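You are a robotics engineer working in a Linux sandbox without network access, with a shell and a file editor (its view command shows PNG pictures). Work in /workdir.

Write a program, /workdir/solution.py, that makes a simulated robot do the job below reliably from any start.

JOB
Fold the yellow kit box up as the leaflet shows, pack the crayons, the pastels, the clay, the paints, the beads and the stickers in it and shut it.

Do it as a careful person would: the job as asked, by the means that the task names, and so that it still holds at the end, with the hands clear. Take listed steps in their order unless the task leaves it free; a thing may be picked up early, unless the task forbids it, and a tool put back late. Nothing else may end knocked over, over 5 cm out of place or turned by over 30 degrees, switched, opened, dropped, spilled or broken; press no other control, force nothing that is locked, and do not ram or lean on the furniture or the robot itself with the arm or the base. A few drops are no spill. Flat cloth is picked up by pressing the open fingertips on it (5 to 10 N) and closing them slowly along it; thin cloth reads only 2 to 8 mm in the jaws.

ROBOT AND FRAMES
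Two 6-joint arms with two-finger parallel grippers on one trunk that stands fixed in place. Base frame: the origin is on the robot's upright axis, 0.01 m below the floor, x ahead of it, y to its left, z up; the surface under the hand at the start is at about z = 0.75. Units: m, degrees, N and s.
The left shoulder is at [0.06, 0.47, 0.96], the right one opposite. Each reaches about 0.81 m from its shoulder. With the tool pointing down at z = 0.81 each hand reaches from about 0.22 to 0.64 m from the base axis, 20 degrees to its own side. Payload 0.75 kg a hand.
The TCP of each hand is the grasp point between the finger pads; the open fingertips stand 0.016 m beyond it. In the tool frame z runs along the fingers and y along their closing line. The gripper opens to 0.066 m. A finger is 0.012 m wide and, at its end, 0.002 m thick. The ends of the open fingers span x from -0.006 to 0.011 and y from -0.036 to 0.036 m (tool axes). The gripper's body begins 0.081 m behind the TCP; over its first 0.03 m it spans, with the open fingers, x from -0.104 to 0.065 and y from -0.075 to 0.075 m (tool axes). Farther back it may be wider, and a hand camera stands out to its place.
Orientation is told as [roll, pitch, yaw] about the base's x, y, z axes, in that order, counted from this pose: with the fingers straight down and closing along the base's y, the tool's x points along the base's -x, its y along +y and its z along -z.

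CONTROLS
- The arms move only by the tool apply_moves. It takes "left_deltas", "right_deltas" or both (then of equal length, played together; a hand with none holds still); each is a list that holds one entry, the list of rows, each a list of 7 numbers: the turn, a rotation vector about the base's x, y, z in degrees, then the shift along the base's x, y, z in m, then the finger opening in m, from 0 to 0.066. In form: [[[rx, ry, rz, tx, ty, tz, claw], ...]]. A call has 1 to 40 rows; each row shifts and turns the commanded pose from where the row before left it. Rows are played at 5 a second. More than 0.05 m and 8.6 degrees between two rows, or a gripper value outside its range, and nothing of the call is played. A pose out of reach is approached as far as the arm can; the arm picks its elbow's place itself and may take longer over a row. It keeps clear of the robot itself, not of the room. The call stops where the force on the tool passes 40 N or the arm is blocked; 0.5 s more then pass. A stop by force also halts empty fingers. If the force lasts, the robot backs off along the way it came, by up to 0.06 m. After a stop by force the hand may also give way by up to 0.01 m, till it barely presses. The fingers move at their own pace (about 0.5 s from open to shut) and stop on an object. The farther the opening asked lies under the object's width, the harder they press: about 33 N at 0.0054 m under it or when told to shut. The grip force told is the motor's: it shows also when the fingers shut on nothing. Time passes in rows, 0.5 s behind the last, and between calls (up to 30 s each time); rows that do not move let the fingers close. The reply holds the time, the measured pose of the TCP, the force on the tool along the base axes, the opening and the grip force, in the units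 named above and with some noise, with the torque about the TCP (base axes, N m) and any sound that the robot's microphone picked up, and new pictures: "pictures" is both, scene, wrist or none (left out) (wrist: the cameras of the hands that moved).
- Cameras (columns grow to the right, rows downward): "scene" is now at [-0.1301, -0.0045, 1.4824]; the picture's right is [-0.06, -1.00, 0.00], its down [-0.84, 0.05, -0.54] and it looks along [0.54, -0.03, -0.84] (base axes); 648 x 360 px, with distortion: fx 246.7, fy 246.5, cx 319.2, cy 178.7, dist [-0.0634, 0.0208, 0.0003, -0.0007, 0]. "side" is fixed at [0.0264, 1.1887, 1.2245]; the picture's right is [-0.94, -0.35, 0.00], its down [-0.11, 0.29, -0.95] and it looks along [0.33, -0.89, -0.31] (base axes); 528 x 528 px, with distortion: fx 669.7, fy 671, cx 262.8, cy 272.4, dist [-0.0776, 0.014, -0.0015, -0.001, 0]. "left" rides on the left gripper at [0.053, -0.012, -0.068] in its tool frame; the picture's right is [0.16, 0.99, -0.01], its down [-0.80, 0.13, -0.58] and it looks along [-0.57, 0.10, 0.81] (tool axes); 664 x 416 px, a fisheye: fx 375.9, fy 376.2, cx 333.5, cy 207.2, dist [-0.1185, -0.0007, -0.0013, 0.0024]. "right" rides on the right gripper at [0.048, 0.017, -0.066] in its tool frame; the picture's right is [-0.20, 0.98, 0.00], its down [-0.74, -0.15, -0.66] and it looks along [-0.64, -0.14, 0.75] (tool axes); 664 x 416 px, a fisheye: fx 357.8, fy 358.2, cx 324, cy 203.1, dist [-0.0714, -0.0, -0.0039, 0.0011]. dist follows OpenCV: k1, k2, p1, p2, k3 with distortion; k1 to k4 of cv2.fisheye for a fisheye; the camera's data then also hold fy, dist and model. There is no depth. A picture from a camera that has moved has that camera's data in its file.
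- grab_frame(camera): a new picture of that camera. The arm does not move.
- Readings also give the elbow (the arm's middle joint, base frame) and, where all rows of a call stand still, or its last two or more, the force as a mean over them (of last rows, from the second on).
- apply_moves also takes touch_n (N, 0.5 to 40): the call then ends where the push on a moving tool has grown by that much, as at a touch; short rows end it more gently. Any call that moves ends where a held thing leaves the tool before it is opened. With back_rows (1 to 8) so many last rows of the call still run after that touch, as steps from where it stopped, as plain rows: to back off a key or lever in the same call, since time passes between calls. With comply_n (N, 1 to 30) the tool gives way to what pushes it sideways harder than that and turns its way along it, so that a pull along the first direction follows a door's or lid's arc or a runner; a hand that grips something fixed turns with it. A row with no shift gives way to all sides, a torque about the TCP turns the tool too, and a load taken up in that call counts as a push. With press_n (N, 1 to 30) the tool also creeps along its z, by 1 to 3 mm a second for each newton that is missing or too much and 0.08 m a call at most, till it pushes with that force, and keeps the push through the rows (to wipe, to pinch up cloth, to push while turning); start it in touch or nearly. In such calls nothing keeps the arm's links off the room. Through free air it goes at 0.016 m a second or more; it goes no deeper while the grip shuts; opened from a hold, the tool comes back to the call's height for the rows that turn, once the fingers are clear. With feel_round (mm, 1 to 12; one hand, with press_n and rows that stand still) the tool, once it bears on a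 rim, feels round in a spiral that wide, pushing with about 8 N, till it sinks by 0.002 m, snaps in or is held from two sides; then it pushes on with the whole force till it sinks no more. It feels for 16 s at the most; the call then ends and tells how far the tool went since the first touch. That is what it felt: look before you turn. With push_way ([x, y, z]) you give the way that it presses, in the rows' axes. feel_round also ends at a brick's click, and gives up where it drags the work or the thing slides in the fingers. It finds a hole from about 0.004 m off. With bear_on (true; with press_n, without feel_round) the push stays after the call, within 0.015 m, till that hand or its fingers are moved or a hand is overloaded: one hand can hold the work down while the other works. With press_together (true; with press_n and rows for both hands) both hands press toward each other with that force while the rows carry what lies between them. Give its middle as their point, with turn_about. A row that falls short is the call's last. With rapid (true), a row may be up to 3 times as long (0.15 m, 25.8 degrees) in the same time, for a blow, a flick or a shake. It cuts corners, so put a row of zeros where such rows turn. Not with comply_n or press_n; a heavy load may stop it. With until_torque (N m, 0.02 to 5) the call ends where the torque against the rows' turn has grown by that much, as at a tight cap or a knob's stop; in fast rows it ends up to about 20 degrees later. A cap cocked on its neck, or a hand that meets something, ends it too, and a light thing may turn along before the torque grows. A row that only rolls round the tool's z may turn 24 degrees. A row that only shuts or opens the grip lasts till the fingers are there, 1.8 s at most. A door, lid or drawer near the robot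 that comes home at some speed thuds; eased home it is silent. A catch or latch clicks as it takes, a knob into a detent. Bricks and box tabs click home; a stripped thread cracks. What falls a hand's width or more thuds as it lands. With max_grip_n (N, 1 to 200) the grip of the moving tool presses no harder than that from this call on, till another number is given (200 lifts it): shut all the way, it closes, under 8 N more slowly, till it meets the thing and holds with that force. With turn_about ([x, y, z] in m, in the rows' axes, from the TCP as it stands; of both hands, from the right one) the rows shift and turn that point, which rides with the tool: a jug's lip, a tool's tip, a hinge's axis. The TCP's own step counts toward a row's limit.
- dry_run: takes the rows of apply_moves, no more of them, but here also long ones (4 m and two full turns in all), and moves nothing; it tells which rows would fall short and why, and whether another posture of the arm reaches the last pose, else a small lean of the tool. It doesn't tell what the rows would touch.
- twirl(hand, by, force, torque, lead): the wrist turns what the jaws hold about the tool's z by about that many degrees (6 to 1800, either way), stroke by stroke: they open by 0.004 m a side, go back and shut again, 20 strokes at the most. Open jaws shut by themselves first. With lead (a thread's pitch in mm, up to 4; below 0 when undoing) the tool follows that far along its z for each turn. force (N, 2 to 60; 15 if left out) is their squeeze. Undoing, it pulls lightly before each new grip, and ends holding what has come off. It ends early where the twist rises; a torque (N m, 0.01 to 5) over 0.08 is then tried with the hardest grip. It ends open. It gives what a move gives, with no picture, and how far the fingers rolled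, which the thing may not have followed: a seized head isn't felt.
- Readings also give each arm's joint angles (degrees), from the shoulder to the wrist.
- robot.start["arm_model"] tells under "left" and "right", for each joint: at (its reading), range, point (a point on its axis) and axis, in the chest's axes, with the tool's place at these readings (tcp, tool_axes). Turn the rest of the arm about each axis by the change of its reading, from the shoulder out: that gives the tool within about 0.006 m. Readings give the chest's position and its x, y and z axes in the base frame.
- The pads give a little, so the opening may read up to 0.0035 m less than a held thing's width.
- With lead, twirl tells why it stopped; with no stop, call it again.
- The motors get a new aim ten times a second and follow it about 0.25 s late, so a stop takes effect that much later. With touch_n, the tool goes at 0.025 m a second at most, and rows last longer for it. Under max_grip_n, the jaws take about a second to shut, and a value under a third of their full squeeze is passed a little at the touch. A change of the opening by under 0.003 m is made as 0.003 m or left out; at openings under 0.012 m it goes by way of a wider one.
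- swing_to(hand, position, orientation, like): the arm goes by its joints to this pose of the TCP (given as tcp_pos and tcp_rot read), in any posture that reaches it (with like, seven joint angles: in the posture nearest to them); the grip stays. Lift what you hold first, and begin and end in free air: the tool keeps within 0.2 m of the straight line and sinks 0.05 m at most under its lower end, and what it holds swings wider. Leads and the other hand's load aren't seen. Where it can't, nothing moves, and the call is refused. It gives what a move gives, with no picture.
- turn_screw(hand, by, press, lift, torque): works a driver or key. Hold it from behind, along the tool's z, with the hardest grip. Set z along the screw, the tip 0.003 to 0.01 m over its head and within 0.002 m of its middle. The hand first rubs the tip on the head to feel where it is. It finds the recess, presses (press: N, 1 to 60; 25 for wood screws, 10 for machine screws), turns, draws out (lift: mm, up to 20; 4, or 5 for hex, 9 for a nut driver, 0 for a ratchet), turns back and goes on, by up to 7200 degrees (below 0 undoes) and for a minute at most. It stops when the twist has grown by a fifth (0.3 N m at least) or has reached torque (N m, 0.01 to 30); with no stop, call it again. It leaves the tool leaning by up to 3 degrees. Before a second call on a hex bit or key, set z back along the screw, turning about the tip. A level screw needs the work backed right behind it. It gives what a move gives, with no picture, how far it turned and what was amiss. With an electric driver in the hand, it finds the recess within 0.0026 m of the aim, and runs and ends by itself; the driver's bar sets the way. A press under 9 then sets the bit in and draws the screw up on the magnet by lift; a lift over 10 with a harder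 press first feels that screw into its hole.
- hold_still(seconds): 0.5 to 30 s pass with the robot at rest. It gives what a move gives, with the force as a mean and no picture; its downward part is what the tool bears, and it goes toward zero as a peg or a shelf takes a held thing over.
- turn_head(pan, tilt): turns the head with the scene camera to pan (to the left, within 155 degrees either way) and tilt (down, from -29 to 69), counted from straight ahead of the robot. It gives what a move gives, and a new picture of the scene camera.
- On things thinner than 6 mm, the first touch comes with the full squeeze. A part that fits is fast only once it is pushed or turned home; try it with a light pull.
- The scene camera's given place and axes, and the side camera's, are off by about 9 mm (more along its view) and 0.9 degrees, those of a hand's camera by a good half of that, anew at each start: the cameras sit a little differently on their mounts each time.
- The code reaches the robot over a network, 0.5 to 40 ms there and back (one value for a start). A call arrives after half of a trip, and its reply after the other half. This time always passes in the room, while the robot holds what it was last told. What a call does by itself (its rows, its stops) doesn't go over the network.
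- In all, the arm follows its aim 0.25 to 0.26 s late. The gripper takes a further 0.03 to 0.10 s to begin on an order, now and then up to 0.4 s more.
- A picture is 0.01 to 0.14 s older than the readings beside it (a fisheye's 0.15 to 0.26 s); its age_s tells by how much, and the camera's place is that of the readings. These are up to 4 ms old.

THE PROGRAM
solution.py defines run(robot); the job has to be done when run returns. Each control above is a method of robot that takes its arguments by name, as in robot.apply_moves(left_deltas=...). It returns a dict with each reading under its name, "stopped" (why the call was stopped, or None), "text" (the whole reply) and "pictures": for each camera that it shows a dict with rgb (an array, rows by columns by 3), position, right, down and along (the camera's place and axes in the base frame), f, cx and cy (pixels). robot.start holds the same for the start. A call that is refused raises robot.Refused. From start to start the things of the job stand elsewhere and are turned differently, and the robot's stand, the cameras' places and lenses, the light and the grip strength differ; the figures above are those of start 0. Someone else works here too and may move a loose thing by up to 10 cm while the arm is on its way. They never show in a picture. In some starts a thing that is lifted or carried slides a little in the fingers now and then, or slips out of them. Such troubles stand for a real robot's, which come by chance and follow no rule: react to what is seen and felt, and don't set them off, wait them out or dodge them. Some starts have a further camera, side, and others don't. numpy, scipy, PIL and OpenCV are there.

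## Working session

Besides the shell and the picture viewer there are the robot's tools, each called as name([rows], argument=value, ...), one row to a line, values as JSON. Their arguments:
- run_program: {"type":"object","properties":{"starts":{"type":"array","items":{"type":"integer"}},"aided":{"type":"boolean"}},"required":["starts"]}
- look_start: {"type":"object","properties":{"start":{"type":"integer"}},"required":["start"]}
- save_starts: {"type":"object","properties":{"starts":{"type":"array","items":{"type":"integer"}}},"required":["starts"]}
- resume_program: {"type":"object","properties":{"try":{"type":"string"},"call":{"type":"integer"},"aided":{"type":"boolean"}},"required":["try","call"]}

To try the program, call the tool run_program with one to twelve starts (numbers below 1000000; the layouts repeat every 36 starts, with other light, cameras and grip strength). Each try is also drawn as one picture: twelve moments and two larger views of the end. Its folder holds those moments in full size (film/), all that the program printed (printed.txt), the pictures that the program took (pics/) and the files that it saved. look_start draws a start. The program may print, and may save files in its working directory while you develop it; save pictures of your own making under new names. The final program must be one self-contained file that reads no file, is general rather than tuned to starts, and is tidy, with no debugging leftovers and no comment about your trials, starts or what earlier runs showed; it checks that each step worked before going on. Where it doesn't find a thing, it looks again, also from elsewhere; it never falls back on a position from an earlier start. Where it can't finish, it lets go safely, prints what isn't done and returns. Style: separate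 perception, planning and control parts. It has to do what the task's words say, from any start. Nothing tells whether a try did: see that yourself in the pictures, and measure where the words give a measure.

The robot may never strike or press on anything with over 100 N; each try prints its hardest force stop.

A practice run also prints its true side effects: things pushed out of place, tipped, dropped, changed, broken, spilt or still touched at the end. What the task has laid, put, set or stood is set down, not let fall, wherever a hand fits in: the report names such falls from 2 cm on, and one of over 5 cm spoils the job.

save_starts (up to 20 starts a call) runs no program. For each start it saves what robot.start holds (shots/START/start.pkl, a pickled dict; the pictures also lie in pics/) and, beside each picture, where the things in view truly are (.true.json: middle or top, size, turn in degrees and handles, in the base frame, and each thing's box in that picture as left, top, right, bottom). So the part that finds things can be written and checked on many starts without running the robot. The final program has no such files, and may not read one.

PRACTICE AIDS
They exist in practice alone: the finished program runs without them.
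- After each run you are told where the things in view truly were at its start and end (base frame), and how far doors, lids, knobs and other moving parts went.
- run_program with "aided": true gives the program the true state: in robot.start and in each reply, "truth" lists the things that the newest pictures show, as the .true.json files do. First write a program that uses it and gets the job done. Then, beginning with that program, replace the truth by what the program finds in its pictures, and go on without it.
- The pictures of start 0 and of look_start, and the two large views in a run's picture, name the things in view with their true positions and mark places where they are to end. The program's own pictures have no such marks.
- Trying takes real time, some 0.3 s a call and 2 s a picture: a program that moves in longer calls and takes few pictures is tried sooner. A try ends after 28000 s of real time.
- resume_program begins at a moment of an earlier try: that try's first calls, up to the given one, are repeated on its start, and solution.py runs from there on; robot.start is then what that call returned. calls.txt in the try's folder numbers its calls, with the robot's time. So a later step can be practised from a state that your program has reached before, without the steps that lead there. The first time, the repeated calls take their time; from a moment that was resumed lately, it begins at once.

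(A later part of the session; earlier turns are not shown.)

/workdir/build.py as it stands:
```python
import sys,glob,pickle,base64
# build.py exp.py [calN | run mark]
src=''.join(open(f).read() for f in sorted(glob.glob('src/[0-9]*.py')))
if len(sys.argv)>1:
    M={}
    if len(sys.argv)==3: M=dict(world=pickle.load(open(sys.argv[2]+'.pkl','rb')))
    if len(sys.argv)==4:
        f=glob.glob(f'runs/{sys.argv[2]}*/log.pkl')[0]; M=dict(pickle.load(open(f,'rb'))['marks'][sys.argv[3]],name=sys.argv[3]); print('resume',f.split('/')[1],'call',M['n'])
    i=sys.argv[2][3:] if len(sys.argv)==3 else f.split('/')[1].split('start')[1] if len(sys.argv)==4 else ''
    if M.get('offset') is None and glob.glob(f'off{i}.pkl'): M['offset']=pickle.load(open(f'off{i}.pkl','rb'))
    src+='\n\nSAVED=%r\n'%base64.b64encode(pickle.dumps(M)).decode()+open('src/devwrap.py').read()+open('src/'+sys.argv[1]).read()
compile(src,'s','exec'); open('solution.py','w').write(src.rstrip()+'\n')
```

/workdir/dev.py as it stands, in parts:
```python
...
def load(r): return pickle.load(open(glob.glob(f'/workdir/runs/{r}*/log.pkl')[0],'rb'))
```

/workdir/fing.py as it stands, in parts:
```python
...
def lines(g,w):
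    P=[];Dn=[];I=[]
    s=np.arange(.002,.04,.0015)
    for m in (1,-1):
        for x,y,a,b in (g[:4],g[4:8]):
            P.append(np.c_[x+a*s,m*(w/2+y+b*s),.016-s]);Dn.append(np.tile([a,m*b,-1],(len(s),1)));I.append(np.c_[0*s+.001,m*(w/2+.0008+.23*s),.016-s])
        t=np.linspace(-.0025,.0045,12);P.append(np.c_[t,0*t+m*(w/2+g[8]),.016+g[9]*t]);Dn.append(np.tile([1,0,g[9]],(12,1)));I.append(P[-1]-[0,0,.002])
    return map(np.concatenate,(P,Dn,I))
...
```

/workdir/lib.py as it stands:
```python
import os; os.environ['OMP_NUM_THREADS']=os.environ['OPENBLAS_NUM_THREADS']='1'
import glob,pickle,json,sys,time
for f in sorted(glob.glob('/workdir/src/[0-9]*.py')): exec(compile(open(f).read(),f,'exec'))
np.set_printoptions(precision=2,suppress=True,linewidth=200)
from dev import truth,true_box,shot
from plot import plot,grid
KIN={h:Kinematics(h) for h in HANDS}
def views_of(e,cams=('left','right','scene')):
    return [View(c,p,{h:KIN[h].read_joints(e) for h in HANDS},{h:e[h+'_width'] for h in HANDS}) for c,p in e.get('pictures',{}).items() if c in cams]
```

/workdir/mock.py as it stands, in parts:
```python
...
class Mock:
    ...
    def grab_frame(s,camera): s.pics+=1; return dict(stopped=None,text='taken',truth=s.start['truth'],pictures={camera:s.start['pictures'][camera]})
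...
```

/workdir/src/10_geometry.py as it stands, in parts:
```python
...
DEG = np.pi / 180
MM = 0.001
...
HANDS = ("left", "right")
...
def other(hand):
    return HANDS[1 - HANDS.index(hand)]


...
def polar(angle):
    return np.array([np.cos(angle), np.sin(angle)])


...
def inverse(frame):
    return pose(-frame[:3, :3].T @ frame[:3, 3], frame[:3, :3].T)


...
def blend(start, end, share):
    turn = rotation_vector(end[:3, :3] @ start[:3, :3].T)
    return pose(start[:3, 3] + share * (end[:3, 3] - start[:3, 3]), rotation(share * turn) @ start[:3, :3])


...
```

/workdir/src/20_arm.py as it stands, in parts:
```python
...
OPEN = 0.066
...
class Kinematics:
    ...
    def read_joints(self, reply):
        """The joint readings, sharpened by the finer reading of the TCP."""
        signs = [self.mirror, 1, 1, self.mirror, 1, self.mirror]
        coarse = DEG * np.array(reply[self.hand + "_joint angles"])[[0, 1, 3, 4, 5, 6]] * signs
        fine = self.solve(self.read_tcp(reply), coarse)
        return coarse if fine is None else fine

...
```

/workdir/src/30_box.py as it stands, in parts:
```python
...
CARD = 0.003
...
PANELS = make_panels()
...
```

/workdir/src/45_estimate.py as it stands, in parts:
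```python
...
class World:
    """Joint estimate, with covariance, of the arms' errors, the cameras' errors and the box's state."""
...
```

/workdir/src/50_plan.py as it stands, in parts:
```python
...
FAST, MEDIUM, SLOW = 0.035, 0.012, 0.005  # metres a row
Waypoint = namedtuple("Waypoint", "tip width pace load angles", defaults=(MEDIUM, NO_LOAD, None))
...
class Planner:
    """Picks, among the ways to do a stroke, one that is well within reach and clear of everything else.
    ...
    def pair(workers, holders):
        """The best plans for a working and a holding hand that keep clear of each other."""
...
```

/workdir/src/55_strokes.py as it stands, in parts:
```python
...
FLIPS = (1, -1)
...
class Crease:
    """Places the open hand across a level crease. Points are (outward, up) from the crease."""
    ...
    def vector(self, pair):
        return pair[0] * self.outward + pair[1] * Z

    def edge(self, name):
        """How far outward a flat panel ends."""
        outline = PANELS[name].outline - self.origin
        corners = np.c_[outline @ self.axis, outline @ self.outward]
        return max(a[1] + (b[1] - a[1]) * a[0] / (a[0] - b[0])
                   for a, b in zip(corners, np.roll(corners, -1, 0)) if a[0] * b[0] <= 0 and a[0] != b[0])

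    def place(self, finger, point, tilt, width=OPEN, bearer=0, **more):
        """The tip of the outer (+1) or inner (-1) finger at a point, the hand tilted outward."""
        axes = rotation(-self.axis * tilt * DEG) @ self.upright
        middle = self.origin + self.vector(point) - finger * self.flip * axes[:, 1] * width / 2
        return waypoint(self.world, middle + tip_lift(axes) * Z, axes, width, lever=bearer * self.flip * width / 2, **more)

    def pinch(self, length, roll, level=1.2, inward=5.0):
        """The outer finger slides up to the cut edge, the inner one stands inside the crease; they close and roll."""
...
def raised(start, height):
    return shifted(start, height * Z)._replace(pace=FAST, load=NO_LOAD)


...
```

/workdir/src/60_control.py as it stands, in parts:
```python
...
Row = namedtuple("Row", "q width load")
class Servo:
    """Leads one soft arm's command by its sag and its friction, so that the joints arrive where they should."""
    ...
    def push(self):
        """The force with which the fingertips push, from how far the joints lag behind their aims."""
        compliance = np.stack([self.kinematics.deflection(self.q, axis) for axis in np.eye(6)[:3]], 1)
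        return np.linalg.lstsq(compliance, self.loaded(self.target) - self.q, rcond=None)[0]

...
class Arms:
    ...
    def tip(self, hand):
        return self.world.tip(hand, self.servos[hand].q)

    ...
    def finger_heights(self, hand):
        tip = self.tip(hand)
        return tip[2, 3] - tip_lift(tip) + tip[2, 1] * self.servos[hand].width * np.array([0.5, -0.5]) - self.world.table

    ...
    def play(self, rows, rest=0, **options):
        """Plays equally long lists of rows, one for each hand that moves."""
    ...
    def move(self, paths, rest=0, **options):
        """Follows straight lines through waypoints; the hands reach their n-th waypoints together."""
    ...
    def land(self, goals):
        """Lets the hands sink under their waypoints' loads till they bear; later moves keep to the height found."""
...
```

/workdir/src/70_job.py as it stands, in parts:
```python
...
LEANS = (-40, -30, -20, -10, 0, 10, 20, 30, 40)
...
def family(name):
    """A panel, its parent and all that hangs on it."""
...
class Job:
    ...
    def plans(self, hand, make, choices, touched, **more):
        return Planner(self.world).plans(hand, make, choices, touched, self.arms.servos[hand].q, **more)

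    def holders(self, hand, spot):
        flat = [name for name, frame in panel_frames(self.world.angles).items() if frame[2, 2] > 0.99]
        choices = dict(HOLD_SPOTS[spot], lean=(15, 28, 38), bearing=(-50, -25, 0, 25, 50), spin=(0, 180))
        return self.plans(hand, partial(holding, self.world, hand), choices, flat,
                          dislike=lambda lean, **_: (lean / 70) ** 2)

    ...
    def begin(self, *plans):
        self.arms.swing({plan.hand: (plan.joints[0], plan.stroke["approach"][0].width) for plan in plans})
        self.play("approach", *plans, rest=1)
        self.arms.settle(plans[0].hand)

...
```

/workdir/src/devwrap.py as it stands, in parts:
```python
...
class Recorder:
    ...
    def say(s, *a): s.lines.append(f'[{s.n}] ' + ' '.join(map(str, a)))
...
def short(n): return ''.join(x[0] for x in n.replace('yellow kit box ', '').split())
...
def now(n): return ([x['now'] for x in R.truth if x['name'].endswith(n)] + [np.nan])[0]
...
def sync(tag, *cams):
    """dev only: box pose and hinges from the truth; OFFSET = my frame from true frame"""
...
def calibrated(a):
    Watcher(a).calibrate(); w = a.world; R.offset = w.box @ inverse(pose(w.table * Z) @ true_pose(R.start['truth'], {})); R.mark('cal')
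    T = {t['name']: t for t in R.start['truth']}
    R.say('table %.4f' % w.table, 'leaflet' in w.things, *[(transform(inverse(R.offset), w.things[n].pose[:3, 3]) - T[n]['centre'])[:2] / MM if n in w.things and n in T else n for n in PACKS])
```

```bash
cd /workdir && for d in runs/025_*; do echo "== $d"; tail -n +4 $d/say.txt | cut -c1-200; done
```

```text
== runs/025_start0
[45] rs -0.07 -10 -1 rise -0.1 0.7 F 24 23 h [0.7 2.7] out -2.1 w 65.9 64.0 34 a24.1 rest 7.7
[47] no plan left side 0
[62] lf -0.05 0 -1 rise 3.2 -0.1 F 26 27 h [0.3 1.7] out -0.6 w 65.9 63.3 31 a29.5 rest 10.4
[79] llw 0.02 10 -1 rise 2.3 -0.1 F 22 28 h [0.6 2.9] out -6.6 w 65.5 41.8 34 a0.3 rest 0.3
[96] rlw 0.02 0 1 rise 2.0 -0.1 F 25 18 h [0.9 2.8] out -10.5 w 65.1 41.1 16 a0.3 rest 0.3
== runs/025_start1
[44] rs -0.07 -10 -1 rise -0.8 0.5 F 27 27 h [0.9 2.6] out -2.6 w 65.5 44.0 23 a0.1 rest 0.1
[59] ls -0.07 -30 1 rise -0.6 0.3 F 24 33 h [0.8 2. ] out -3.1 w 65.8 64.4 34 a22.9 rest 6.5
[76] lf 0 0 -1 rise 2.8 -1.1 F 26 27 h [0.5 1.9] out -1.0 w 65.8 63.3 27 a30.5 rest 11.0
[78] no plan left lid wing 0
[92] rlw 0.02 0 1 rise 0.8 -1.4 F 27 16 h [0.4 3.3] out -5.0 w 63.6 42.3 15 a6.3 rest 6.3
== runs/025_start13
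[49] rs -0.07 0 1 rise -1.8 1.2 F 22 31 h [1.3 3.3] out -2.0 w 65.9 64.0 38 a25.5 rest 8.2
[51] no plan left side 0
[66] lf -0.05 0 -1 rise 3.2 -0.9 F 21 26 h [0.6 1.9] out -2.1 w 65.9 63.2 28 a29.6 rest 10.5
[82] llw 0.05 10 1 rise 3.6 -0.7 F 27 27 h [-0.5  1.7] out -7.1 w 63.6 40.6 29 a0.1 rest 0.1
[98] rlw 0.02 0 -1 rise 1.0 -0.6 F 23 18 h [1.4 3.4] out -4.9 w 64.7 41.3 16 a0.0 rest 0.1
== runs/025_start22
[31] no plan right side 0
[45] ls -0.07 0 1 rise 2.5 0.8 F 24 28 h [-0.7  1.7] out -3.1 w 65.7 63.9 27 a23.9 rest 7.0
[60] lf 0.05 0 -1 rise 3.4 2.3 F 22 24 h [0.1 2. ] out -2.5 w 65.7 63.5 30 a28.7 rest 10.0
[77] llw 0.05 20 1 rise 5.4 1.6 F 27 27 h [-0.8  1.4] out -6.8 w 63.2 39.4 32 a0.8 rest 0.8
[79] no plan right lid wing 0
== runs/025_start3
[43] rs -0.07 -10 -1 rise -1.2 0.7 F 26 28 h [1.6 2.9] out -8.6 w 65.1 44.3 27 a1.0 rest 1.0
[59] ls -0.07 -30 1 rise 2.2 0.9 F 23 28 h [-0.6  1. ] out -2.6 w 66.0 46.8 32 a0.0 rest 0.0
[74] lf 0.05 0 -1 rise 2.9 -0.4 F 23 28 h [0.1 1.8] out -1.8 w 65.7 63.2 27 a30.2 rest 10.9
[76] no plan left lid wing 0
[82]    ! ['stops so far: 1, the hardest at 40 N', 'stopped in row 4 (right hand): the force on the tool passed its limit at 40 N (the readings are from after the stop); the commanded pose is now the 
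[83]    ! ['stops so far: 1, the hardest at 40 N']
[83] rlw 0.05 0 1 rise 1.2 -0.4 F 26 stopped in row 4 (right hand): the force on the tool passed 
== runs/025_start7
[30] no plan right side 0
[45] ls -0.07 -10 1 rise 0.3 0.4 F 23 27 h [-0.4  1.8] out -3.7 w 65.8 44.9 30 a0.0 rest 0.0
[63] lf 0 0 -1 rise 4.3 -0.5 F 26 27 h [-0.   1.4] out -1.7 w 65.7 63.1 32 a29.4 rest 10.4
[79] llw 0.05 10 1 rise 4.8 -0.6 F 24 31 h [-0.8  1.2] out -4.9 w 65.5 41.8 36 a0.4 rest 0.4
[97] rlw 0.02 0 -1 rise 1.7 -0.4 F 24 12 h [0.7 3.3] out -7.6 w 62.8 41.5 14 a0.1 rest 0.1
```

```bash
cd /workdir && cat > t3.py <<'E'
from lib import *
np.set_printoptions(precision=1)
for f in sorted(glob.glob(f'runs/{sys.argv[1]}*/log.pkl')):
    L=pickle.load(open(f,'rb'))['log']; w=World(KIN)
    for i,e in enumerate(L):
        if 'max_grip_n' not in e['kw']: continue
        h='left' if 'left_deltas' in e['kw'] else 'right'; w.state=e['state']; B=inverse(w.box); out=[]
        T0=B@w.tip(h,KIN[h].read_joints(e)); o=Y if T0[1,3]>.31 else X*np.sign(T0[0,3]); s=np.sign(T0[:3,1]@o)
        for g in L[i-2:i+2]:
            if 'time_s' not in g: continue
            T=B@w.tip(h,KIN[h].read_joints(g)); wd=g[h+'_width']; a=T[:3,3]+s*T[:3,1]*wd/2; b=T[:3,3]-s*T[:3,1]*wd/2
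            v=Servo.__new__(Servo); v.kinematics=KIN[h]; v.q=KIN[h].read_joints(g); v.target=Row(*g['servo'][h]['target']); P=B[:3,:3]@v.push(); F=-B[:3,:3]@g[h+'_wrist_force']
            out.append('o%.1f,%.1f i%.1f,%.1f g%.0f F%.0f,%.0f'%(a@o/MM,a[2]/MM,b@o/MM,b[2]/MM,g[h+'_gripper_force'],F@o,F[2]))
        print(f[14:16],'%+d%s'%(o[0],h[0]),' | '.join(out))
E
python3 t3.py 025
```

```text
0/ +1l o155.7,0.8 i90.1,7.5 g0 F-1,-16 | o144.4,1.4 i78.5,3.5 g1 F-8,-22 | o144.2,1.9 i78.3,3.4 g9 F-8,-23 | o139.2,21.2 i77.6,3.7 g9 F-17,-29
0/ +0r o364.9,3.0 i299.4,10.0 g0 F-1,-9 | o356.3,3.5 i290.4,4.9 g0 F-11,-24 | o356.1,3.6 i290.2,4.9 g9 F-10,-25 | o350.6,23.4 i289.9,5.5 g8 F-12,-27
0/ -1r o143.1,3.3 i78.3,10.0 g0 F-4,-14 | o129.8,3.7 i64.0,6.0 g0 F-3,-27 | o129.4,3.6 i64.0,6.0 g9 F-2,-26 | o103.8,16.4 i63.4,6.0 g0 F-1,-34
0/ +1r o145.1,2.1 i79.5,8.7 g0 F-2,-10 | o126.1,2.9 i60.2,4.8 g0 F-3,-17 | o125.3,2.9 i60.3,4.8 g10 F-2,-18 | o101.3,15.8 i61.6,5.3 g0 F0,-16
1/ +1l o156.2,-0.1 i90.8,7.0 g0 F-4,-15 | o143.8,0.9 i78.0,2.6 g0 F-9,-25 | o143.4,1.3 i78.0,2.6 g9 F-8,-25 | o119.8,14.6 i77.5,2.5 g0 F-6,-22
1/ -1l o152.1,1.6 i87.6,8.9 g0 F9,-13 | o143.6,2.7 i77.6,3.9 g0 F-15,-29 | o143.5,2.5 i77.7,3.9 g10 F-9,-28 | o138.7,21.8 i76.7,4.4 g10 F-9,-33
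1/ +0r o365.6,2.9 i300.2,9.6 g0 F-0,-9 | o356.0,3.4 i289.9,4.7 g0 F-7,-25 | o355.9,3.6 i290.1,4.6 g10 F-8,-27 | o349.9,23.4 i289.4,4.9 g10 F-9,-25
1/ +1r o147.5,1.0 i81.7,7.6 g0 F0,-15 | o131.6,1.3 i65.5,4.1 g0 F0,-16 | o129.9,1.5 i66.3,4.2 g9 F-0,-18 | o109.1,14.9 i68.0,4.7 g2 F2,-15
13 +1l o155.7,-1.8 i90.1,4.8 g0 F-3,-14 | o144.4,-0.5 i78.6,1.5 g0 F-9,-29 | o144.3,-0.1 i78.4,1.6 g9 F-12,-25 | o140.0,19.8 i78.5,2.1 g9 F-19,-30
13 +0r o364.9,3.1 i299.3,10.2 g0 F-2,-15 | o354.9,3.8 i289.0,5.2 g0 F-7,-25 | o354.8,3.8 i288.9,5.2 g9 F-8,-24 | o349.5,23.8 i288.9,6.0 g8 F-8,-27
13 -1r o144.1,4.3 i78.5,11.4 g0 F-5,-9 | o129.2,3.9 i63.8,6.1 g0 F-7,-26 | o128.8,3.9 i65.2,6.0 g8 F-6,-22 | o103.0,15.3 i63.5,5.9 g0 F-2,-29
13 +1r o146.8,1.1 i81.7,7.8 g0 F-1,-17 | o131.6,2.4 i65.8,4.4 g1 F-3,-18 | o130.6,2.5 i65.9,4.3 g9 F0,-22 | o107.0,15.3 i67.0,4.8 g0 F2,-16
22 -1l o151.8,2.3 i86.5,9.6 g0 F6,-12 | o143.2,1.9 i77.5,4.3 g0 F-6,-27 | o143.1,1.9 i77.4,4.3 g8 F-3,-23 | o138.5,22.1 i77.1,4.6 g10 F-10,-25
22 +0r o366.8,3.6 i301.1,10.1 g0 F-1,-13 | o354.5,3.6 i288.5,5.4 g0 F-6,-24 | o354.2,3.8 i288.6,5.5 g8 F-9,-21 | o349.3,23.3 i288.3,5.7 g8 F-12,-28
22 -1r o143.1,7.1 i77.4,14.0 g0 F-4,-5 | o130.0,6.2 i64.1,8.4 g0 F-4,-26 | o130.1,6.1 i67.0,7.9 g9 F-8,-23 | o104.2,17.7 i66.1,7.9 g0 F1,-31
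3/ +1l o153.7,-0.4 i88.4,6.6 g0 F-0,-13 | o137.9,1.2 i72.2,2.5 g0 F-7,-26 | o137.3,1.2 i72.3,2.5 g8 F-7,-26 | o113.7,16.1 i71.4,3.1 g0 F-6,-25
3/ -1l o152.7,4.2 i87.5,11.9 g0 F2,-13 | o144.1,4.0 i78.2,5.5 g0 F-10,-26 | o144.0,3.7 i78.1,5.5 g9 F-8,-27 | o121.8,17.9 i76.8,5.2 g0 F-5,-32
3/ +0r o365.3,2.8 i300.0,9.8 g0 F1,-13 | o355.2,3.1 i289.2,4.7 g0 F-8,-26 | o355.0,3.4 i289.3,4.7 g8 F-6,-27 | o349.5,23.2 i289.0,4.9 g9 F-7,-26
7/ -1l o152.8,1.0 i87.4,8.2 g0 F5,-11 | o142.8,0.7 i76.8,2.9 g0 F-10,-26 | o142.6,0.7 i76.8,2.9 g10 F-7,-22 | o119.7,15.1 i76.6,2.8 g0 F-4,-30
7/ +0r o365.9,4.4 i300.4,11.3 g0 F-1,-3 | o355.3,4.3 i289.3,5.7 g0 F-7,-26 | o354.9,4.2 i289.2,5.6 g10 F-7,-27 | o349.8,24.1 i289.3,6.0 g8 F-9,-28
7/ -1r o144.8,5.6 i79.1,12.4 g0 F-14,-6 | o131.5,4.9 i65.6,6.9 g0 F-16,-27 | o131.1,4.9 i65.7,7.0 g8 F-9,-27 | o104.7,16.5 i64.0,6.9 g1 F1,-36
7/ +1r o145.0,1.7 i79.6,8.6 g0 F-1,-12 | o129.0,2.5 i63.1,5.1 g0 F-1,-12 | o126.9,2.6 i64.2,5.0 g9 F4,-12 | o107.1,15.6 i66.8,5.5 g2 F7,-12
```

```bash
cd /workdir
cat > src/e10.py <<'E'
def experiment(a, w):
    calibrated(a); j = Job(a); F = lambda h: '%.0f' % np.linalg.norm(R.last[h + '_wrist_force'])
    for n, h, alongs in (('right side', 'left', (-.07, -.04)), ('left side', 'left', (-.07, -.04)), ('left lid wing', 'right', (.02, .05))):
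      S = a.servos[h]; s = []
      for grip, inward in ((4, 2), (6, 3), (8, 4), (10, 5), (12, 8), (14, 10))[:3 if 'wing' in n else 9]:
        def make(along, lean, flip):
            c = Crease(w, n, along, lean, flip); s = c.pinch(c.edge(n), 17, inward=inward); s['meet'][:4] = c.pinch(c.edge(n), 17, inward=4)['meet'][:4]; s['leave'] = [s['approach'][0]]; return s
        P = j.plans(h, make, dict(along=alongs, lean=LEANS, flip=FLIPS), family(n), dislike=lambda lean, **_: (lean / 30) ** 2)
        try: W, H = Planner.pair(P, j.holders(other(h), PANELS[n].parent) or j.holders(other(h), 'floor'))
        except Failure: break
        try:
            j.begin(W, H); j.land(W, H); j.play('meet', W, rest=1)
            j.play('pinch', W, rest=4, max_grip_n=grip); s += ['| %d w%.1f' % (grip, S.width / MM)]; A, B = W.stroke['pinch'][0], W.stroke['roll'][0]
            for k in range(1, 13):
                w0 = S.width; a.move({h: [B._replace(tip=blend(A.tip, B.tip, k / 14))]})
                if S.width < .056: break
            s += ['%.1f @%.0f' % (w0 / MM, k * 1.3 * 66 / 50), 'F' + F(h)]; ok = S.width > .056
            if ok: R.grab_frame(camera=h); s.append('OK a%.1f' % now(n))
            j.play('release', W); j.play('leave', W); j.play('leave', H)
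        except Failure as e:
            ok = 0; s.append('stop'); a.move({k: [raised(Waypoint(a.tip(k), OPEN), .05)] for k in HANDS})
        sync('', 'left', 'right'); R.lines.pop(); s.append('r%.1f' % now(n))
        if ok: break
      if s: R.say(short(n), *W.choice.values(), *s)
E
python3 build.py e10.py && python3 mock.py 22
```

```text
ok time 235 calls 143 pics 32
```

run_program(starts=[1,3,7,22], aided=true)

```text
start 1: the program ran to its end; ended at 224 s after 152 calls; force stops 1, the hardest at 40 N; side effects: kit box is still touched; picture: runs/026_start1/film.png
truly, at the start (base frame, m): yellow kit box middle [0.439, 0.0, 0.75], turned -169.0 degrees; crayons middle [0.403, 0.405, 0.757], turned -76.0 degrees; yellow kit box inside top [0.44, -0.002, 0.752], turned -169.0 degrees; pastels middle [0.587, 0.298, 0.758], turned -150.0 degrees; clay middle [0.333, -0.355, 0.76], turned 172.0 degrees; paints middle [0.335, 0.305, 0.758], turned -150.0 degrees; beads middle [0.621, -0.319, 0.759], turned -76.0 degrees; stickers middle [0.584, -0.494, 0.756], turned -10.0 degrees; yellow kit box right back ear middle [0.342, -0.138, 0.75], turned to 0.0 degrees (shut 90.0, open 0.0); yellow kit box right lid wing middle [0.374, -0.249, 0.75], turned to 0.0 degrees (shut 90.0, open 0.0); yellow kit box back wall middle [0.462, -0.115, 0.75], turned to -0.0 degrees (shut 90.0, open 0.0); yellow kit box lid middle [0.483, -0.225, 0.75], turned to 0.0 degrees (shut 90.0, open 0.0); yellow kit box right front ear middle [0.298, 0.092, 0.75], turned to -0.0 degrees (shut 90.0, open 0.0); yellow kit box front wall middle [0.417, 0.114, 0.75], turned to -0.0 degrees (shut 90.0, open 0.0); yellow kit box wall top middle [0.412, 0.142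, 0.75], turned to -0.0 degrees (shut 90.0, open 0.0); yellow kit box inner wall middle [0.407, 0.17, 0.75], turned to 0.0 degrees (shut 90.0, open 0.0)
truly, at the end (base frame, m): yellow kit box middle [0.458, 0.001, 0.75], turned -176.0 degrees; crayons middle [0.403, 0.405, 0.757], turned -76.0 degrees; yellow kit box inside top [0.458, -0.001, 0.752], turned -176.0 degrees; pastels middle [0.587, 0.298, 0.758], turned -150.0 degrees; clay middle [0.333, -0.355, 0.76], turned 172.0 degrees; paints middle [0.335, 0.305, 0.758], turned -150.0 degrees; beads middle [0.621, -0.319, 0.759], turned -76.0 degrees; stickers middle [0.584, -0.494, 0.756], turned -10.0 degrees; yellow kit box front wall middle [0.449, 0.117, 0.75], turned to 0.0 degrees (shut 90.0, open 0.0); yellow kit box right front ear middle [0.328, 0.109, 0.75], turned to 0.0 degrees (shut 90.0, open 0.0); yellow kit box right side middle [0.337, -0.008, 0.75], turned to 0.0 degrees (shut 90.0, open 0.0); yellow kit box wall top middle [0.447, 0.146, 0.75], turned to -0.0 degrees (shut 90.0, open 0.0); yellow kit box inner wall middle [0.445, 0.173, 0.75], turned to -0.0 degrees (shut 90.0, open 0.0); yellow kit box left lid wing middle [0.587, -0.221, 0.75], turned to 0.0 degrees (shut 90.0, open 0.0); yellow kit box left front ear middle [0.57, 0.127, 0.75], turned to 0.1 degrees (shut 90.0, open 0.0); yellow kit box right back ear middle [0.346, -0.124, 0.75], turned to 0.0 degrees (shut 90.0, open 0.0)
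truly, parts that move: yellow kit box right back ear turns from 90 (shut) to 0 (open) degrees: 0 at the start, 0 to 0 on the way, 0 at the end; yellow kit box right lid wing turns from 90 (shut) to 0 (open) degrees: 0 at the start, 0 to 0 on the way, 0 at the end; yellow kit box back wall turns from 90 (shut) to 0 (open) degrees: -0 at the start, -0 to -0 on the way, 0 at the end; yellow kit box lid turns from 90 (shut) to 0 (open) degrees: 0 at the start, 0 to 0 on the way, -0 at the end; yellow kit box right front ear turns from 90 (shut) to 0 (open) degrees: -0 at the start, -0 to -0 on the way, 0 at the end; yellow kit box front wall turns from 90 (shut) to 0 (open) degrees: -0 at the start, -0 to 0.1 on the way, 0 at the end; yellow kit box wall top turns from 90 (shut) to 0 (open) degrees: -0 at the start, -0 to -0 on the way, -0 at the end; yellow kit box inner wall turns from 90 (shut) to 0 (open) degrees: 0 at the start, 0 to 0 on the way, -0 at the end

start 3: the program ran to its end; ended at 354 s after 256 calls; force stops 0; side effects: none; picture: runs/026_start3/film.png
truly, at the start (base frame, m): yellow kit box middle [0.436, -0.042, 0.743], turned -158.0 degrees; crayons middle [0.553, -0.574, 0.751], turned -6.0 degrees; yellow kit box inside top [0.437, -0.044, 0.744], turned -158.0 degrees; pastels middle [0.519, 0.263, 0.75], turned 11.0 degrees; clay middle [0.581, -0.473, 0.751], turned 167.0 degrees; paints middle [0.617, 0.191, 0.75], turned -61.0 degrees; beads middle [0.331, -0.421, 0.751], turned 158.0 degrees; stickers middle [0.401, 0.407, 0.749], turned -26.0 degrees; yellow kit box front wall middle [0.394, 0.066, 0.743], turned to -0.0 degrees (shut 90.0, open 0.0); yellow kit box wall top middle [0.383, 0.093, 0.743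], turned to -0.0 degrees (shut 90.0, open 0.0); yellow kit box inner wall middle [0.373, 0.119, 0.743], turned to 0.0 degrees (shut 90.0, open 0.0); yellow kit box right front ear middle [0.28, 0.022, 0.743], turned to -0.0 degrees (shut 90.0, open 0.0); yellow kit box right back ear middle [0.366, -0.195, 0.743], turned to 0.0 degrees (shut 90.0, open 0.0); yellow kit box right side middle [0.323, -0.087, 0.743], turned to 0.0 degrees (shut 90.0, open 0.0); yellow kit box right lid wing middle [0.418, -0.299, 0.743], turned to 0.0 degrees (shut 90.0, open 0.0); yellow kit box back wall middle [0.479, -0.151, 0.743], turned to -0.0 degrees (shut 90.0, open 0.0)
truly, at the end (base frame, m): yellow kit box middle [0.437, -0.041, 0.743], turned -155.0 degrees; crayons middle [0.553, -0.574, 0.751], turned -6.0 degrees; yellow kit box inside top [0.438, -0.043, 0.744], turned -155.0 degrees; pastels middle [0.519, 0.263, 0.75], turned 11.0 degrees; clay middle [0.581, -0.473, 0.751], turned 167.0 degrees; paints middle [0.617, 0.191, 0.75], turned -61.0 degrees; beads middle [0.331, -0.421, 0.751], turned 158.0 degrees; stickers middle [0.401, 0.407, 0.749], turned -26.0 degrees; yellow kit box back wall middle [0.487, -0.147, 0.743], turned to 0.0 degrees (shut 90.0, open 0.0); yellow kit box left front ear middle [0.498, 0.117, 0.743], turned to 0.8 degrees (shut 90.0, open 0.0); yellow kit box left side middle [0.548, 0.011, 0.743], turned to 0.0 degrees (shut 90.0, open 0.0); yellow kit box right back ear middle [0.377, -0.198, 0.743], turned to 0.0 degrees (shut 90.0, open 0.0); yellow kit box right side middle [0.327, -0.093, 0.743], turned to 0.4 degrees (shut 90.0, open 0.0); yellow kit box front wall middle [0.388, 0.065, 0.743], turned to 0.1 degrees (shut 90.0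, open 0.0); yellow kit box lid middle [0.534, -0.248, 0.743], turned to -0.0 degrees (shut 90.0, open 0.0); yellow kit box wall top middle [0.376, 0.09, 0.743], turned to 0.0 degrees (shut 90.0, open 0.0)
truly, parts that move: yellow kit box front wall turns from 90 (shut) to 0 (open) degrees: -0 at the start, -0 to 0.2 on the way, 0.1 at the end; yellow kit box wall top turns from 90 (shut) to 0 (open) degrees: -0 at the start, -0 to -0 on the way, 0 at the end; yellow kit box inner wall turns from 90 (shut) to 0 (open) degrees: 0 at the start, 0 to 0 on the way, -0 at the end; yellow kit box right front ear turns from 90 (shut) to 0 (open) degrees: -0 at the start, -0 to -0 on the way, 0 at the end; yellow kit box right back ear turns from 90 (shut) to 0 (open) degrees: 0 at the start, 0 to 0 on the way, 0 at the end; yellow kit box right side turns from 90 (shut) to 0 (open) degrees: 0 at the start, 0 to 10.6 on the way, 0.4 at the end; yellow kit box right lid wing turns from 90 (shut) to 0 (open) degrees: 0 at the start, 0 to 0 on the way, 0 at the end; yellow kit box back wall turns from 90 (shut) to 0 (open) degrees: -0 at the start, -0 to -0 on the way, 0 at the end

start 7: the program ran to its end; ended at 280 s after 217 calls; force stops 0; side effects: none; picture: runs/026_start7/film.png
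truly, at the start (base frame, m): yellow kit box middle [0.388, 0.007, 0.734], turned -169.0 degrees; crayons middle [0.537, 0.321, 0.741], turned -49.0 degrees; yellow kit box inside top [0.389, 0.006, 0.736], turned -169.0 degrees; pastels middle [0.523, -0.476, 0.743], turned -64.0 degrees; clay middle [0.432, -0.452, 0.743], turned 159.0 degrees; paints middle [0.379, 0.346, 0.741], turned 5.0 degrees; beads middle [0.431, 0.293, 0.743], turned -88.0 degrees; stickers middle [0.335, -0.374, 0.74], turned 150.0 degrees; yellow kit box front wall middle [0.365, 0.122, 0.734], turned to -0.0 degrees (shut 90.0, open 0.0); yellow kit box wall top middle [0.36, 0.15, 0.734], turned to -0.0 degrees (shut 90.0, open 0.0); yellow kit box inner wall middle [0.354, 0.177, 0.734], turned to 0.0 degrees (shut 90.0, open 0.0); yellow kit box right front ear middle [0.246, 0.099, 0.734], turned to -0.0 degrees (shut 90.0, open 0.0); yellow kit box right back ear middle [0.292, -0.131, 0.734], turned to 0.0 degrees (shut 90.0, open 0.0); yellow kit box right side middle [0.269, -0.017, 0.734], turned to 0.0 degrees (shut 90.0, open 0.0); yellow kit box right lid wing middle [0.324, -0.242, 0.734], turned to 0.0 degrees (shut 90.0, open 0.0); yellow kit box left front ear middle [0.484, 0.146, 0.734], turned to -0.0 degrees (shut 90.0, open 0.0)
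truly, at the end (base frame, m): yellow kit box middle [0.376, 0.012, 0.734], turned -164.0 degrees; crayons middle [0.537, 0.321, 0.741], turned -49.0 degrees; yellow kit box inside top [0.377, 0.01, 0.736], turned -164.0 degrees; pastels middle [0.523, -0.476, 0.743], turned -64.0 degrees; clay middle [0.432, -0.452, 0.743], turned 159.0 degrees; paints middle [0.379, 0.346, 0.741], turned 5.0 degrees; beads middle [0.431, 0.293, 0.743], turned -88.0 degrees; stickers middle [0.335, -0.374, 0.74], turned 150.0 degrees; yellow kit box left lid wing middle [0.548, -0.179, 0.734], turned to 0.8 degrees (shut 90.0, open 0.0); yellow kit box front wall middle [0.343, 0.124, 0.734], turned to 0.0 degrees (shut 90.0, open 0.0); yellow kit box wall top middle [0.336, 0.151, 0.734], turned to -0.0 degrees (shut 90.0, open 0.0); yellow kit box left front ear middle [0.46, 0.158, 0.734], turned to 0.0 degrees (shut 90.0, open 0.0); yellow kit box left side middle [0.493, 0.046, 0.734], turned to 0.0 degrees (shut 90.0, open 0.0); yellow kit box inner wall middle [0.328, 0.178, 0.734], turned to -0.0 degrees (shut 90.0, open 0.0); yellow kit box lid flap middle [0.47, -0.31, 0.734], turned to 0.1 degrees (shut 90.0, open 0.0); yellow kit box lid middle [0.44, -0.208, 0.734], turned to -0.0 degrees (shut 90.0, open 0.0)
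truly, parts that move: yellow kit box front wall turns from 90 (shut) to 0 (open) degrees: -0 at the start, -0 to -0 on the way, 0 at the end; yellow kit box wall top turns from 90 (shut) to 0 (open) degrees: -0 at the start, -0 to -0 on the way, -0 at the end; yellow kit box inner wall turns from 90 (shut) to 0 (open) degrees: 0 at the start, 0 to 0 on the way, -0 at the end; yellow kit box right front ear turns from 90 (shut) to 0 (open) degrees: -0 at the start, -0 to -0 on the way, -0 at the end; yellow kit box right back ear turns from 90 (shut) to 0 (open) degrees: 0 at the start, 0 to 0.1 on the way, 0.1 at the end; yellow kit box right side turns from 90 (shut) to 0 (open) degrees: 0 at the start, 0 to 0.1 on the way, 0.1 at the end; yellow kit box right lid wing turns from 90 (shut) to 0 (open) degrees: 0 at the start, 0 to 0 on the way, 0 at the end; yellow kit box left front ear turns from 90 (shut) to 0 (open) degrees: -0 at the start, -0 to -0 on the way, 0 at the end

start 22: the program ran to its end; ended at 271 s after 186 calls; force stops 0; side effects: none; picture: runs/026_start22/film.png
truly, at the start (base frame, m): yellow kit box middle [0.364, 0.208, 0.736], turned -179.0 degrees; crayons middle [0.417, 0.517, 0.743], turned 122.0 degrees; yellow kit box inside top [0.364, 0.207, 0.738], turned -179.0 degrees; pastels middle [0.438, -0.211, 0.744], turned 129.0 degrees; clay middle [0.269, 0.457, 0.745], turned 68.0 degrees; paints middle [0.242, 0.55, 0.744], turned 112.0 degrees; beads middle [0.388, -0.304, 0.745], turned -6.0 degrees; stickers middle [0.543, -0.378, 0.743], turned 26.0 degrees; yellow kit box front wall middle [0.363, 0.325, 0.736], turned to -0.0 degrees (shut 90.0, open 0.0); yellow kit box wall top middle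 [0.363, 0.353, 0.736], turned to -0.0 degrees (shut 90.0, open 0.0); yellow kit box inner wall middle [0.362, 0.381, 0.736], turned to 0.0 degrees (shut 90.0, open 0.0); yellow kit box left front ear middle [0.484, 0.327, 0.736], turned to -0.0 degrees (shut 90.0, open 0.0); yellow kit box right lid wing middle [0.256, -0.025, 0.736], turned to 0.0 degrees (shut 90.0, open 0.0); yellow kit box lid middle [0.367, -0.02, 0.736], turned to 0.0 degrees (shut 90.0, open 0.0); yellow kit box left side middle [0.486, 0.21, 0.736], turned to 0.0 degrees (shut 90.0, open 0.0); yellow kit box right front ear middle [0.241, 0.324, 0.736], turned to -0.0 degrees (shut 90.0, open 0.0)
truly, at the end (base frame, m): yellow kit box middle [0.358, 0.204, 0.736], turned -178.0 degrees; crayons middle [0.417, 0.517, 0.743], turned 122.0 degrees; yellow kit box inside top [0.358, 0.202, 0.738], turned -178.0 degrees; pastels middle [0.438, -0.211, 0.744], turned 129.0 degrees; clay middle [0.269, 0.457, 0.745], turned 68.0 degrees; paints middle [0.242, 0.55, 0.744], turned 112.0 degrees; beads middle [0.388, -0.304, 0.745], turned -6.0 degrees; stickers middle [0.543, -0.378, 0.743], turned 26.0 degrees; yellow kit box left lid wing middle [0.478, -0.024, 0.737], turned to 0.4 degrees (shut 90.0, open 0.0); yellow kit box lid middle [0.366, -0.024, 0.736], turned to 0.0 degrees (shut 90.0, open 0.0); yellow kit box back wall middle [0.362, 0.087, 0.736], turned to -0.0 degrees (shut 90.0, open 0.0); yellow kit box right lid wing middle [0.255, -0.032, 0.736], turned to 0.1 degrees (shut 90.0, open 0.0); yellow kit box right back ear middle [0.241, 0.083, 0.736], turned to 0.0 degrees (shut 90.0, open 0.0); yellow kit box lid flap middle [0.37, -0.131, 0.736], turned to 0.1 degrees (shut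 90.0, open 0.0); kit box leaflet middle [0.648, 0.036, 0.868], turned -87.0 degrees; yellow kit box left back ear middle [0.483, 0.092, 0.739], turned to 0.0 degrees (shut 90.0, open 0.0)
truly, parts that move: yellow kit box front wall turns from 90 (shut) to 0 (open) degrees: -0 at the start, -0 to -0 on the way, 0 at the end; yellow kit box wall top turns from 90 (shut) to 0 (open) degrees: -0 at the start, -0 to -0 on the way, -0 at the end; yellow kit box inner wall turns from 90 (shut) to 0 (open) degrees: 0 at the start, 0 to 0 on the way, -0 at the end; yellow kit box left front ear turns from 90 (shut) to 0 (open) degrees: -0 at the start, -0 to -0 on the way, 0 at the end; yellow kit box right lid wing turns from 90 (shut) to 0 (open) degrees: 0 at the start, 0 to 0.1 on the way, 0.1 at the end; yellow kit box lid turns from 90 (shut) to 0 (open) degrees: 0 at the start, 0 to 0 on the way, 0 at the end; yellow kit box left side turns from 90 (shut) to 0 (open) degrees: 0 at the start, 0 to 23.3 on the way, 6.5 at the end; yellow kit box right front ear turns from 90 (shut) to 0 (open) degrees: -0 at the start, -0 to -0 on the way, -0 at the end
```

```bash
cd /workdir && for d in runs/026_*; do echo "== $d"; tail -n +4 $d/say.txt | grep -v '!' | cut -c1-300; done
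```

```text
== runs/026_start1
[133] rs -0.07 0 1 | 4 w65.5 65.5 @3 F20 r0.7 | 6 w65.5 61.9 @5 F21 r1.0 | 8 w65.5 65.5 @5 F21 r0.9 | 10 w65.5 65.5 @7 F20 r0.4 | 12 w65.5 64.7 @14 F22 r0.0 | 14 w65.8 stop r0.0
[152] lan.stroke}, **options)
           ~~~~~~~~~~~~~~^^^^^^^^^^^^^^^^^^^^^^^^^^^^^^^^^^^^^^^^^^^^^^^^^^^^^^^^^^^^^^^^^^^^^^^^^^^^^^^^^^^^^^
  File "solution.py", line 1220, in move
    raise Failure(f"the {hand} hand cannot reach its way")
<run_path>.Failure: the right hand cannot reach its way

During handling of the above exception, another exception occurred:

Traceback (most recent call last):
  File "solution.py", line 1490, in run
    try: experiment(a, a.world)
         ~~~~~~~~~~^^^^^^^^^^^^
  File "solution.py", line 1549, in experiment
    ok = 0; s.append('stop'); a.move({k: [raised(Waypoint(a.tip(k), OPEN), .05)] for k in HANDS})
                              ~~~~~~^^^^^^^^^^^^^^^^^^^^^^^^^^^^^^^^^^^^^^^^^^^^^^^^^^^^^^^^^^^^^
  File "solution.py", line 1220, in move
    raise Failure(f"the {hand} hand cannot reach its way")
<run_path>.Failure: the right hand cannot reach its way

== runs/026_start22
[127] ls -0.04 0 1 | 4 w66.0 63.2 @14 F17 r0.0 | 6 w65.4 61.1 @17 F20 r0.1 | 8 w65.4 64.2 @21 F18 r2.6 | 10 w66.0 64.5 @21 F18 OK a23.3 r6.5
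[186] llw 0.05 20 1 | 4 w65.7 65.4 @9 F17 r0.9 | 6 w65.4 61.1 @10 F21 r0.8 | 8 w65.7 65.1 @10 F18 r0.4
== runs/026_start3
[132] rs -0.07 -10 -1 | 4 w65.4 65.4 @3 F26 r1.0 | 6 w65.4 65.4 @5 F24 r1.1 | 8 w65.7 65.1 @12 F24 r0.0 | 10 w65.7 56.7 @7 F24 r0.7 | 12 w65.4 64.8 @9 F25 r0.4 | 14 w65.1 65.1 @3 F28 r0.4
[256] ls -0.07 -20 1 | 4 w66.0 65.7 @12 F13 r0.0 | 6 w66.0 65.1 @17 F18 r0.1 | 8 w66.0 63.2 @12 F16 r0.0 | 10 w55.5 55.5 @2 F22 r0.0 | 12 w66.0 64.8 @12 F23 r0.0 | 14 w65.7 62.0 @5 F22 r0.0
== runs/026_start7
[151] ls -0.07 -10 1 | 4 w66.0 65.5 @12 F14 r0.0 | 6 w65.8 65.5 @12 F20 r0.0 | 8 w65.8 57.6 @12 F17 r0.0 | 10 w65.8 61.1 @14 F18 r0.0 | 12 w65.8 64.8 @10 F20 r0.0 | 14 w65.8 65.1 @12 F23 r0.0
[217] llw 0.05 10 1 | 4 w64.0 57.6 @7 F18 r1.3 | 6 w65.0 63.6 @15 F15 r0.0 | 8 w65.3 64.8 @10 F18 r0.8
```

```bash
cd /workdir
cat > src/e10.py <<'E'
def experiment(a, w):
    calibrated(a); j = Job(a); F = lambda h: '%.0f' % np.linalg.norm(R.last[h + '_wrist_force'])
    for n, h, alongs, tilts in (('right side', 'left', (-.07, -.04), (15, 25, 35)), ('left side', 'left', (-.07, -.04), (10, 18, 25)), ('left lid wing', 'right', (.02, .05), (10, 18, 25)), ('right lid wing', 'right', (.02, .05), (15, 25, 35))):
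      S = a.servos[h]; s = []
      for tilt in tilts:
        def make(along, lean, flip):
            c = Crease(w, n, along, lean, flip); L = c.edge(n); z0 = -CARD / 2 + .00175 * np.sin(tilt * DEG)
            P = lambda gap, up, down, push, **k: c.place(1, (L + gap, z0 + up), tilt, .05, bearer=1, pace=SLOW, force=c.vector((-push, -down)))
            A = lambda th: c.place(1, L * polar(th * DEG) + (0, -.004), tilt, .05, bearer=1, pace=.003, force=c.vector((-np.interp(th, (14, 30), (6, 3.5)), np.interp(th, (0, 14, 30), (0, 2.8, 1.2)))))
            meet = [P(.003, 0, 4, 2), P(0, 0, 4, 4), P(0, 0, 4, 6), P(0, 0, 4, 7), P(0, 0, 4, 7)]
            return dict(approach=[raised(P(.008, 0, 0, 0), k) for k in (.06, .008)], land=[P(.008, 0, 5, 0)], meet=meet, jog=[P(0, 0, 0, 5), P(0, .005, -1, 5), P(0, .005, -1, 5)],
                        back=[P(0, .005, 0, 2), P(.006, .005, 0, 0), P(.006, .005, 0, 0), P(.006, 0, 0, 0), P(.006, 0, 4, 0)], pry=[P(0, 0, 0, 7), A(7), A(14)], on=[A(22), A(30)], leave=[P(-.005, .015, 0, 0), P(.015, .01, 0, 0), raised(P(.015, .01, 0, 0), .05)])
        P = j.plans(h, make, dict(along=alongs, lean=LEANS, flip=FLIPS), family(n), dislike=lambda lean, **_: (lean / 40) ** 2)
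        try: W, H = Planner.pair(P, j.holders(other(h), PANELS[n].parent))
        except Failure: break
        def go(ph, pic=1):
            hp = H.stroke['hold'][0]; a.move({h: W.stroke[ph], H.hand: [hp._replace(load=hp.load - .5 * p.load * [1, 1, 0, 0, 0, 0]) for p in W.stroke[ph]]})
            if pic: R.grab_frame(camera=h); s.append('%s %.1f(z%.1f)' % (ph[0], now(n), (a.finger_heights(h).min() - a.rise[h]) / MM))
        try:
            s.append('| t%d %s' % (tilt, list(W.choice.values())[1:])); j.begin(W, H); j.land(W, H); go('meet'); go('jog'); go('back'); go('meet'); go('pry'); go('on'); ok = now(n) > 15; go('leave', 0); j.play('leave', H)
        except Failure as e:
            ok = 1; s.append(str(e)[:50]); a.move({k: [raised(Waypoint(a.tip(k), OPEN), .03)] for k in HANDS})
        sync('', 'left', 'right'); R.lines.pop(); s.append('r%.1f' % now(n))
        if ok: break
      if s: R.say(short(n), *s)
E
python3 build.py e10.py && for i in 22 2 6 9; do python3 mock.py $i; tail -n +4 /tmp/mock/say.txt | cut -c1-30; done
```

```text
ok time 175 calls 97 pics 54
[103] ls | t10 [-10, 1] m 0.0(
[151] llw | t10 [20, 1] m nan(
ok time 252 calls 141 pics 78
[55] rs | t15 [40, -1] m 0.0(z
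[127] ls | t10 [-20, -1] m nan
[151] llw | t10 [30, 1] m nan(
[219] rlw | t15 [0, 1] m 0.0(z
ok time 208 calls 113 pics 62
[79] rs | t15 [10, -1] m 0.0(z
[103] llw | t10 [30, 1] m nan(
[175] rlw | t15 [0, -1] m 0.0(
ok time 238 calls 128 pics 70
[54] rs | t15 [30, -1] m 0.0(z
[126] ls | t10 [-30, 1] m 0.0(
[198] rlw | t15 [0, -1] m nan(
```

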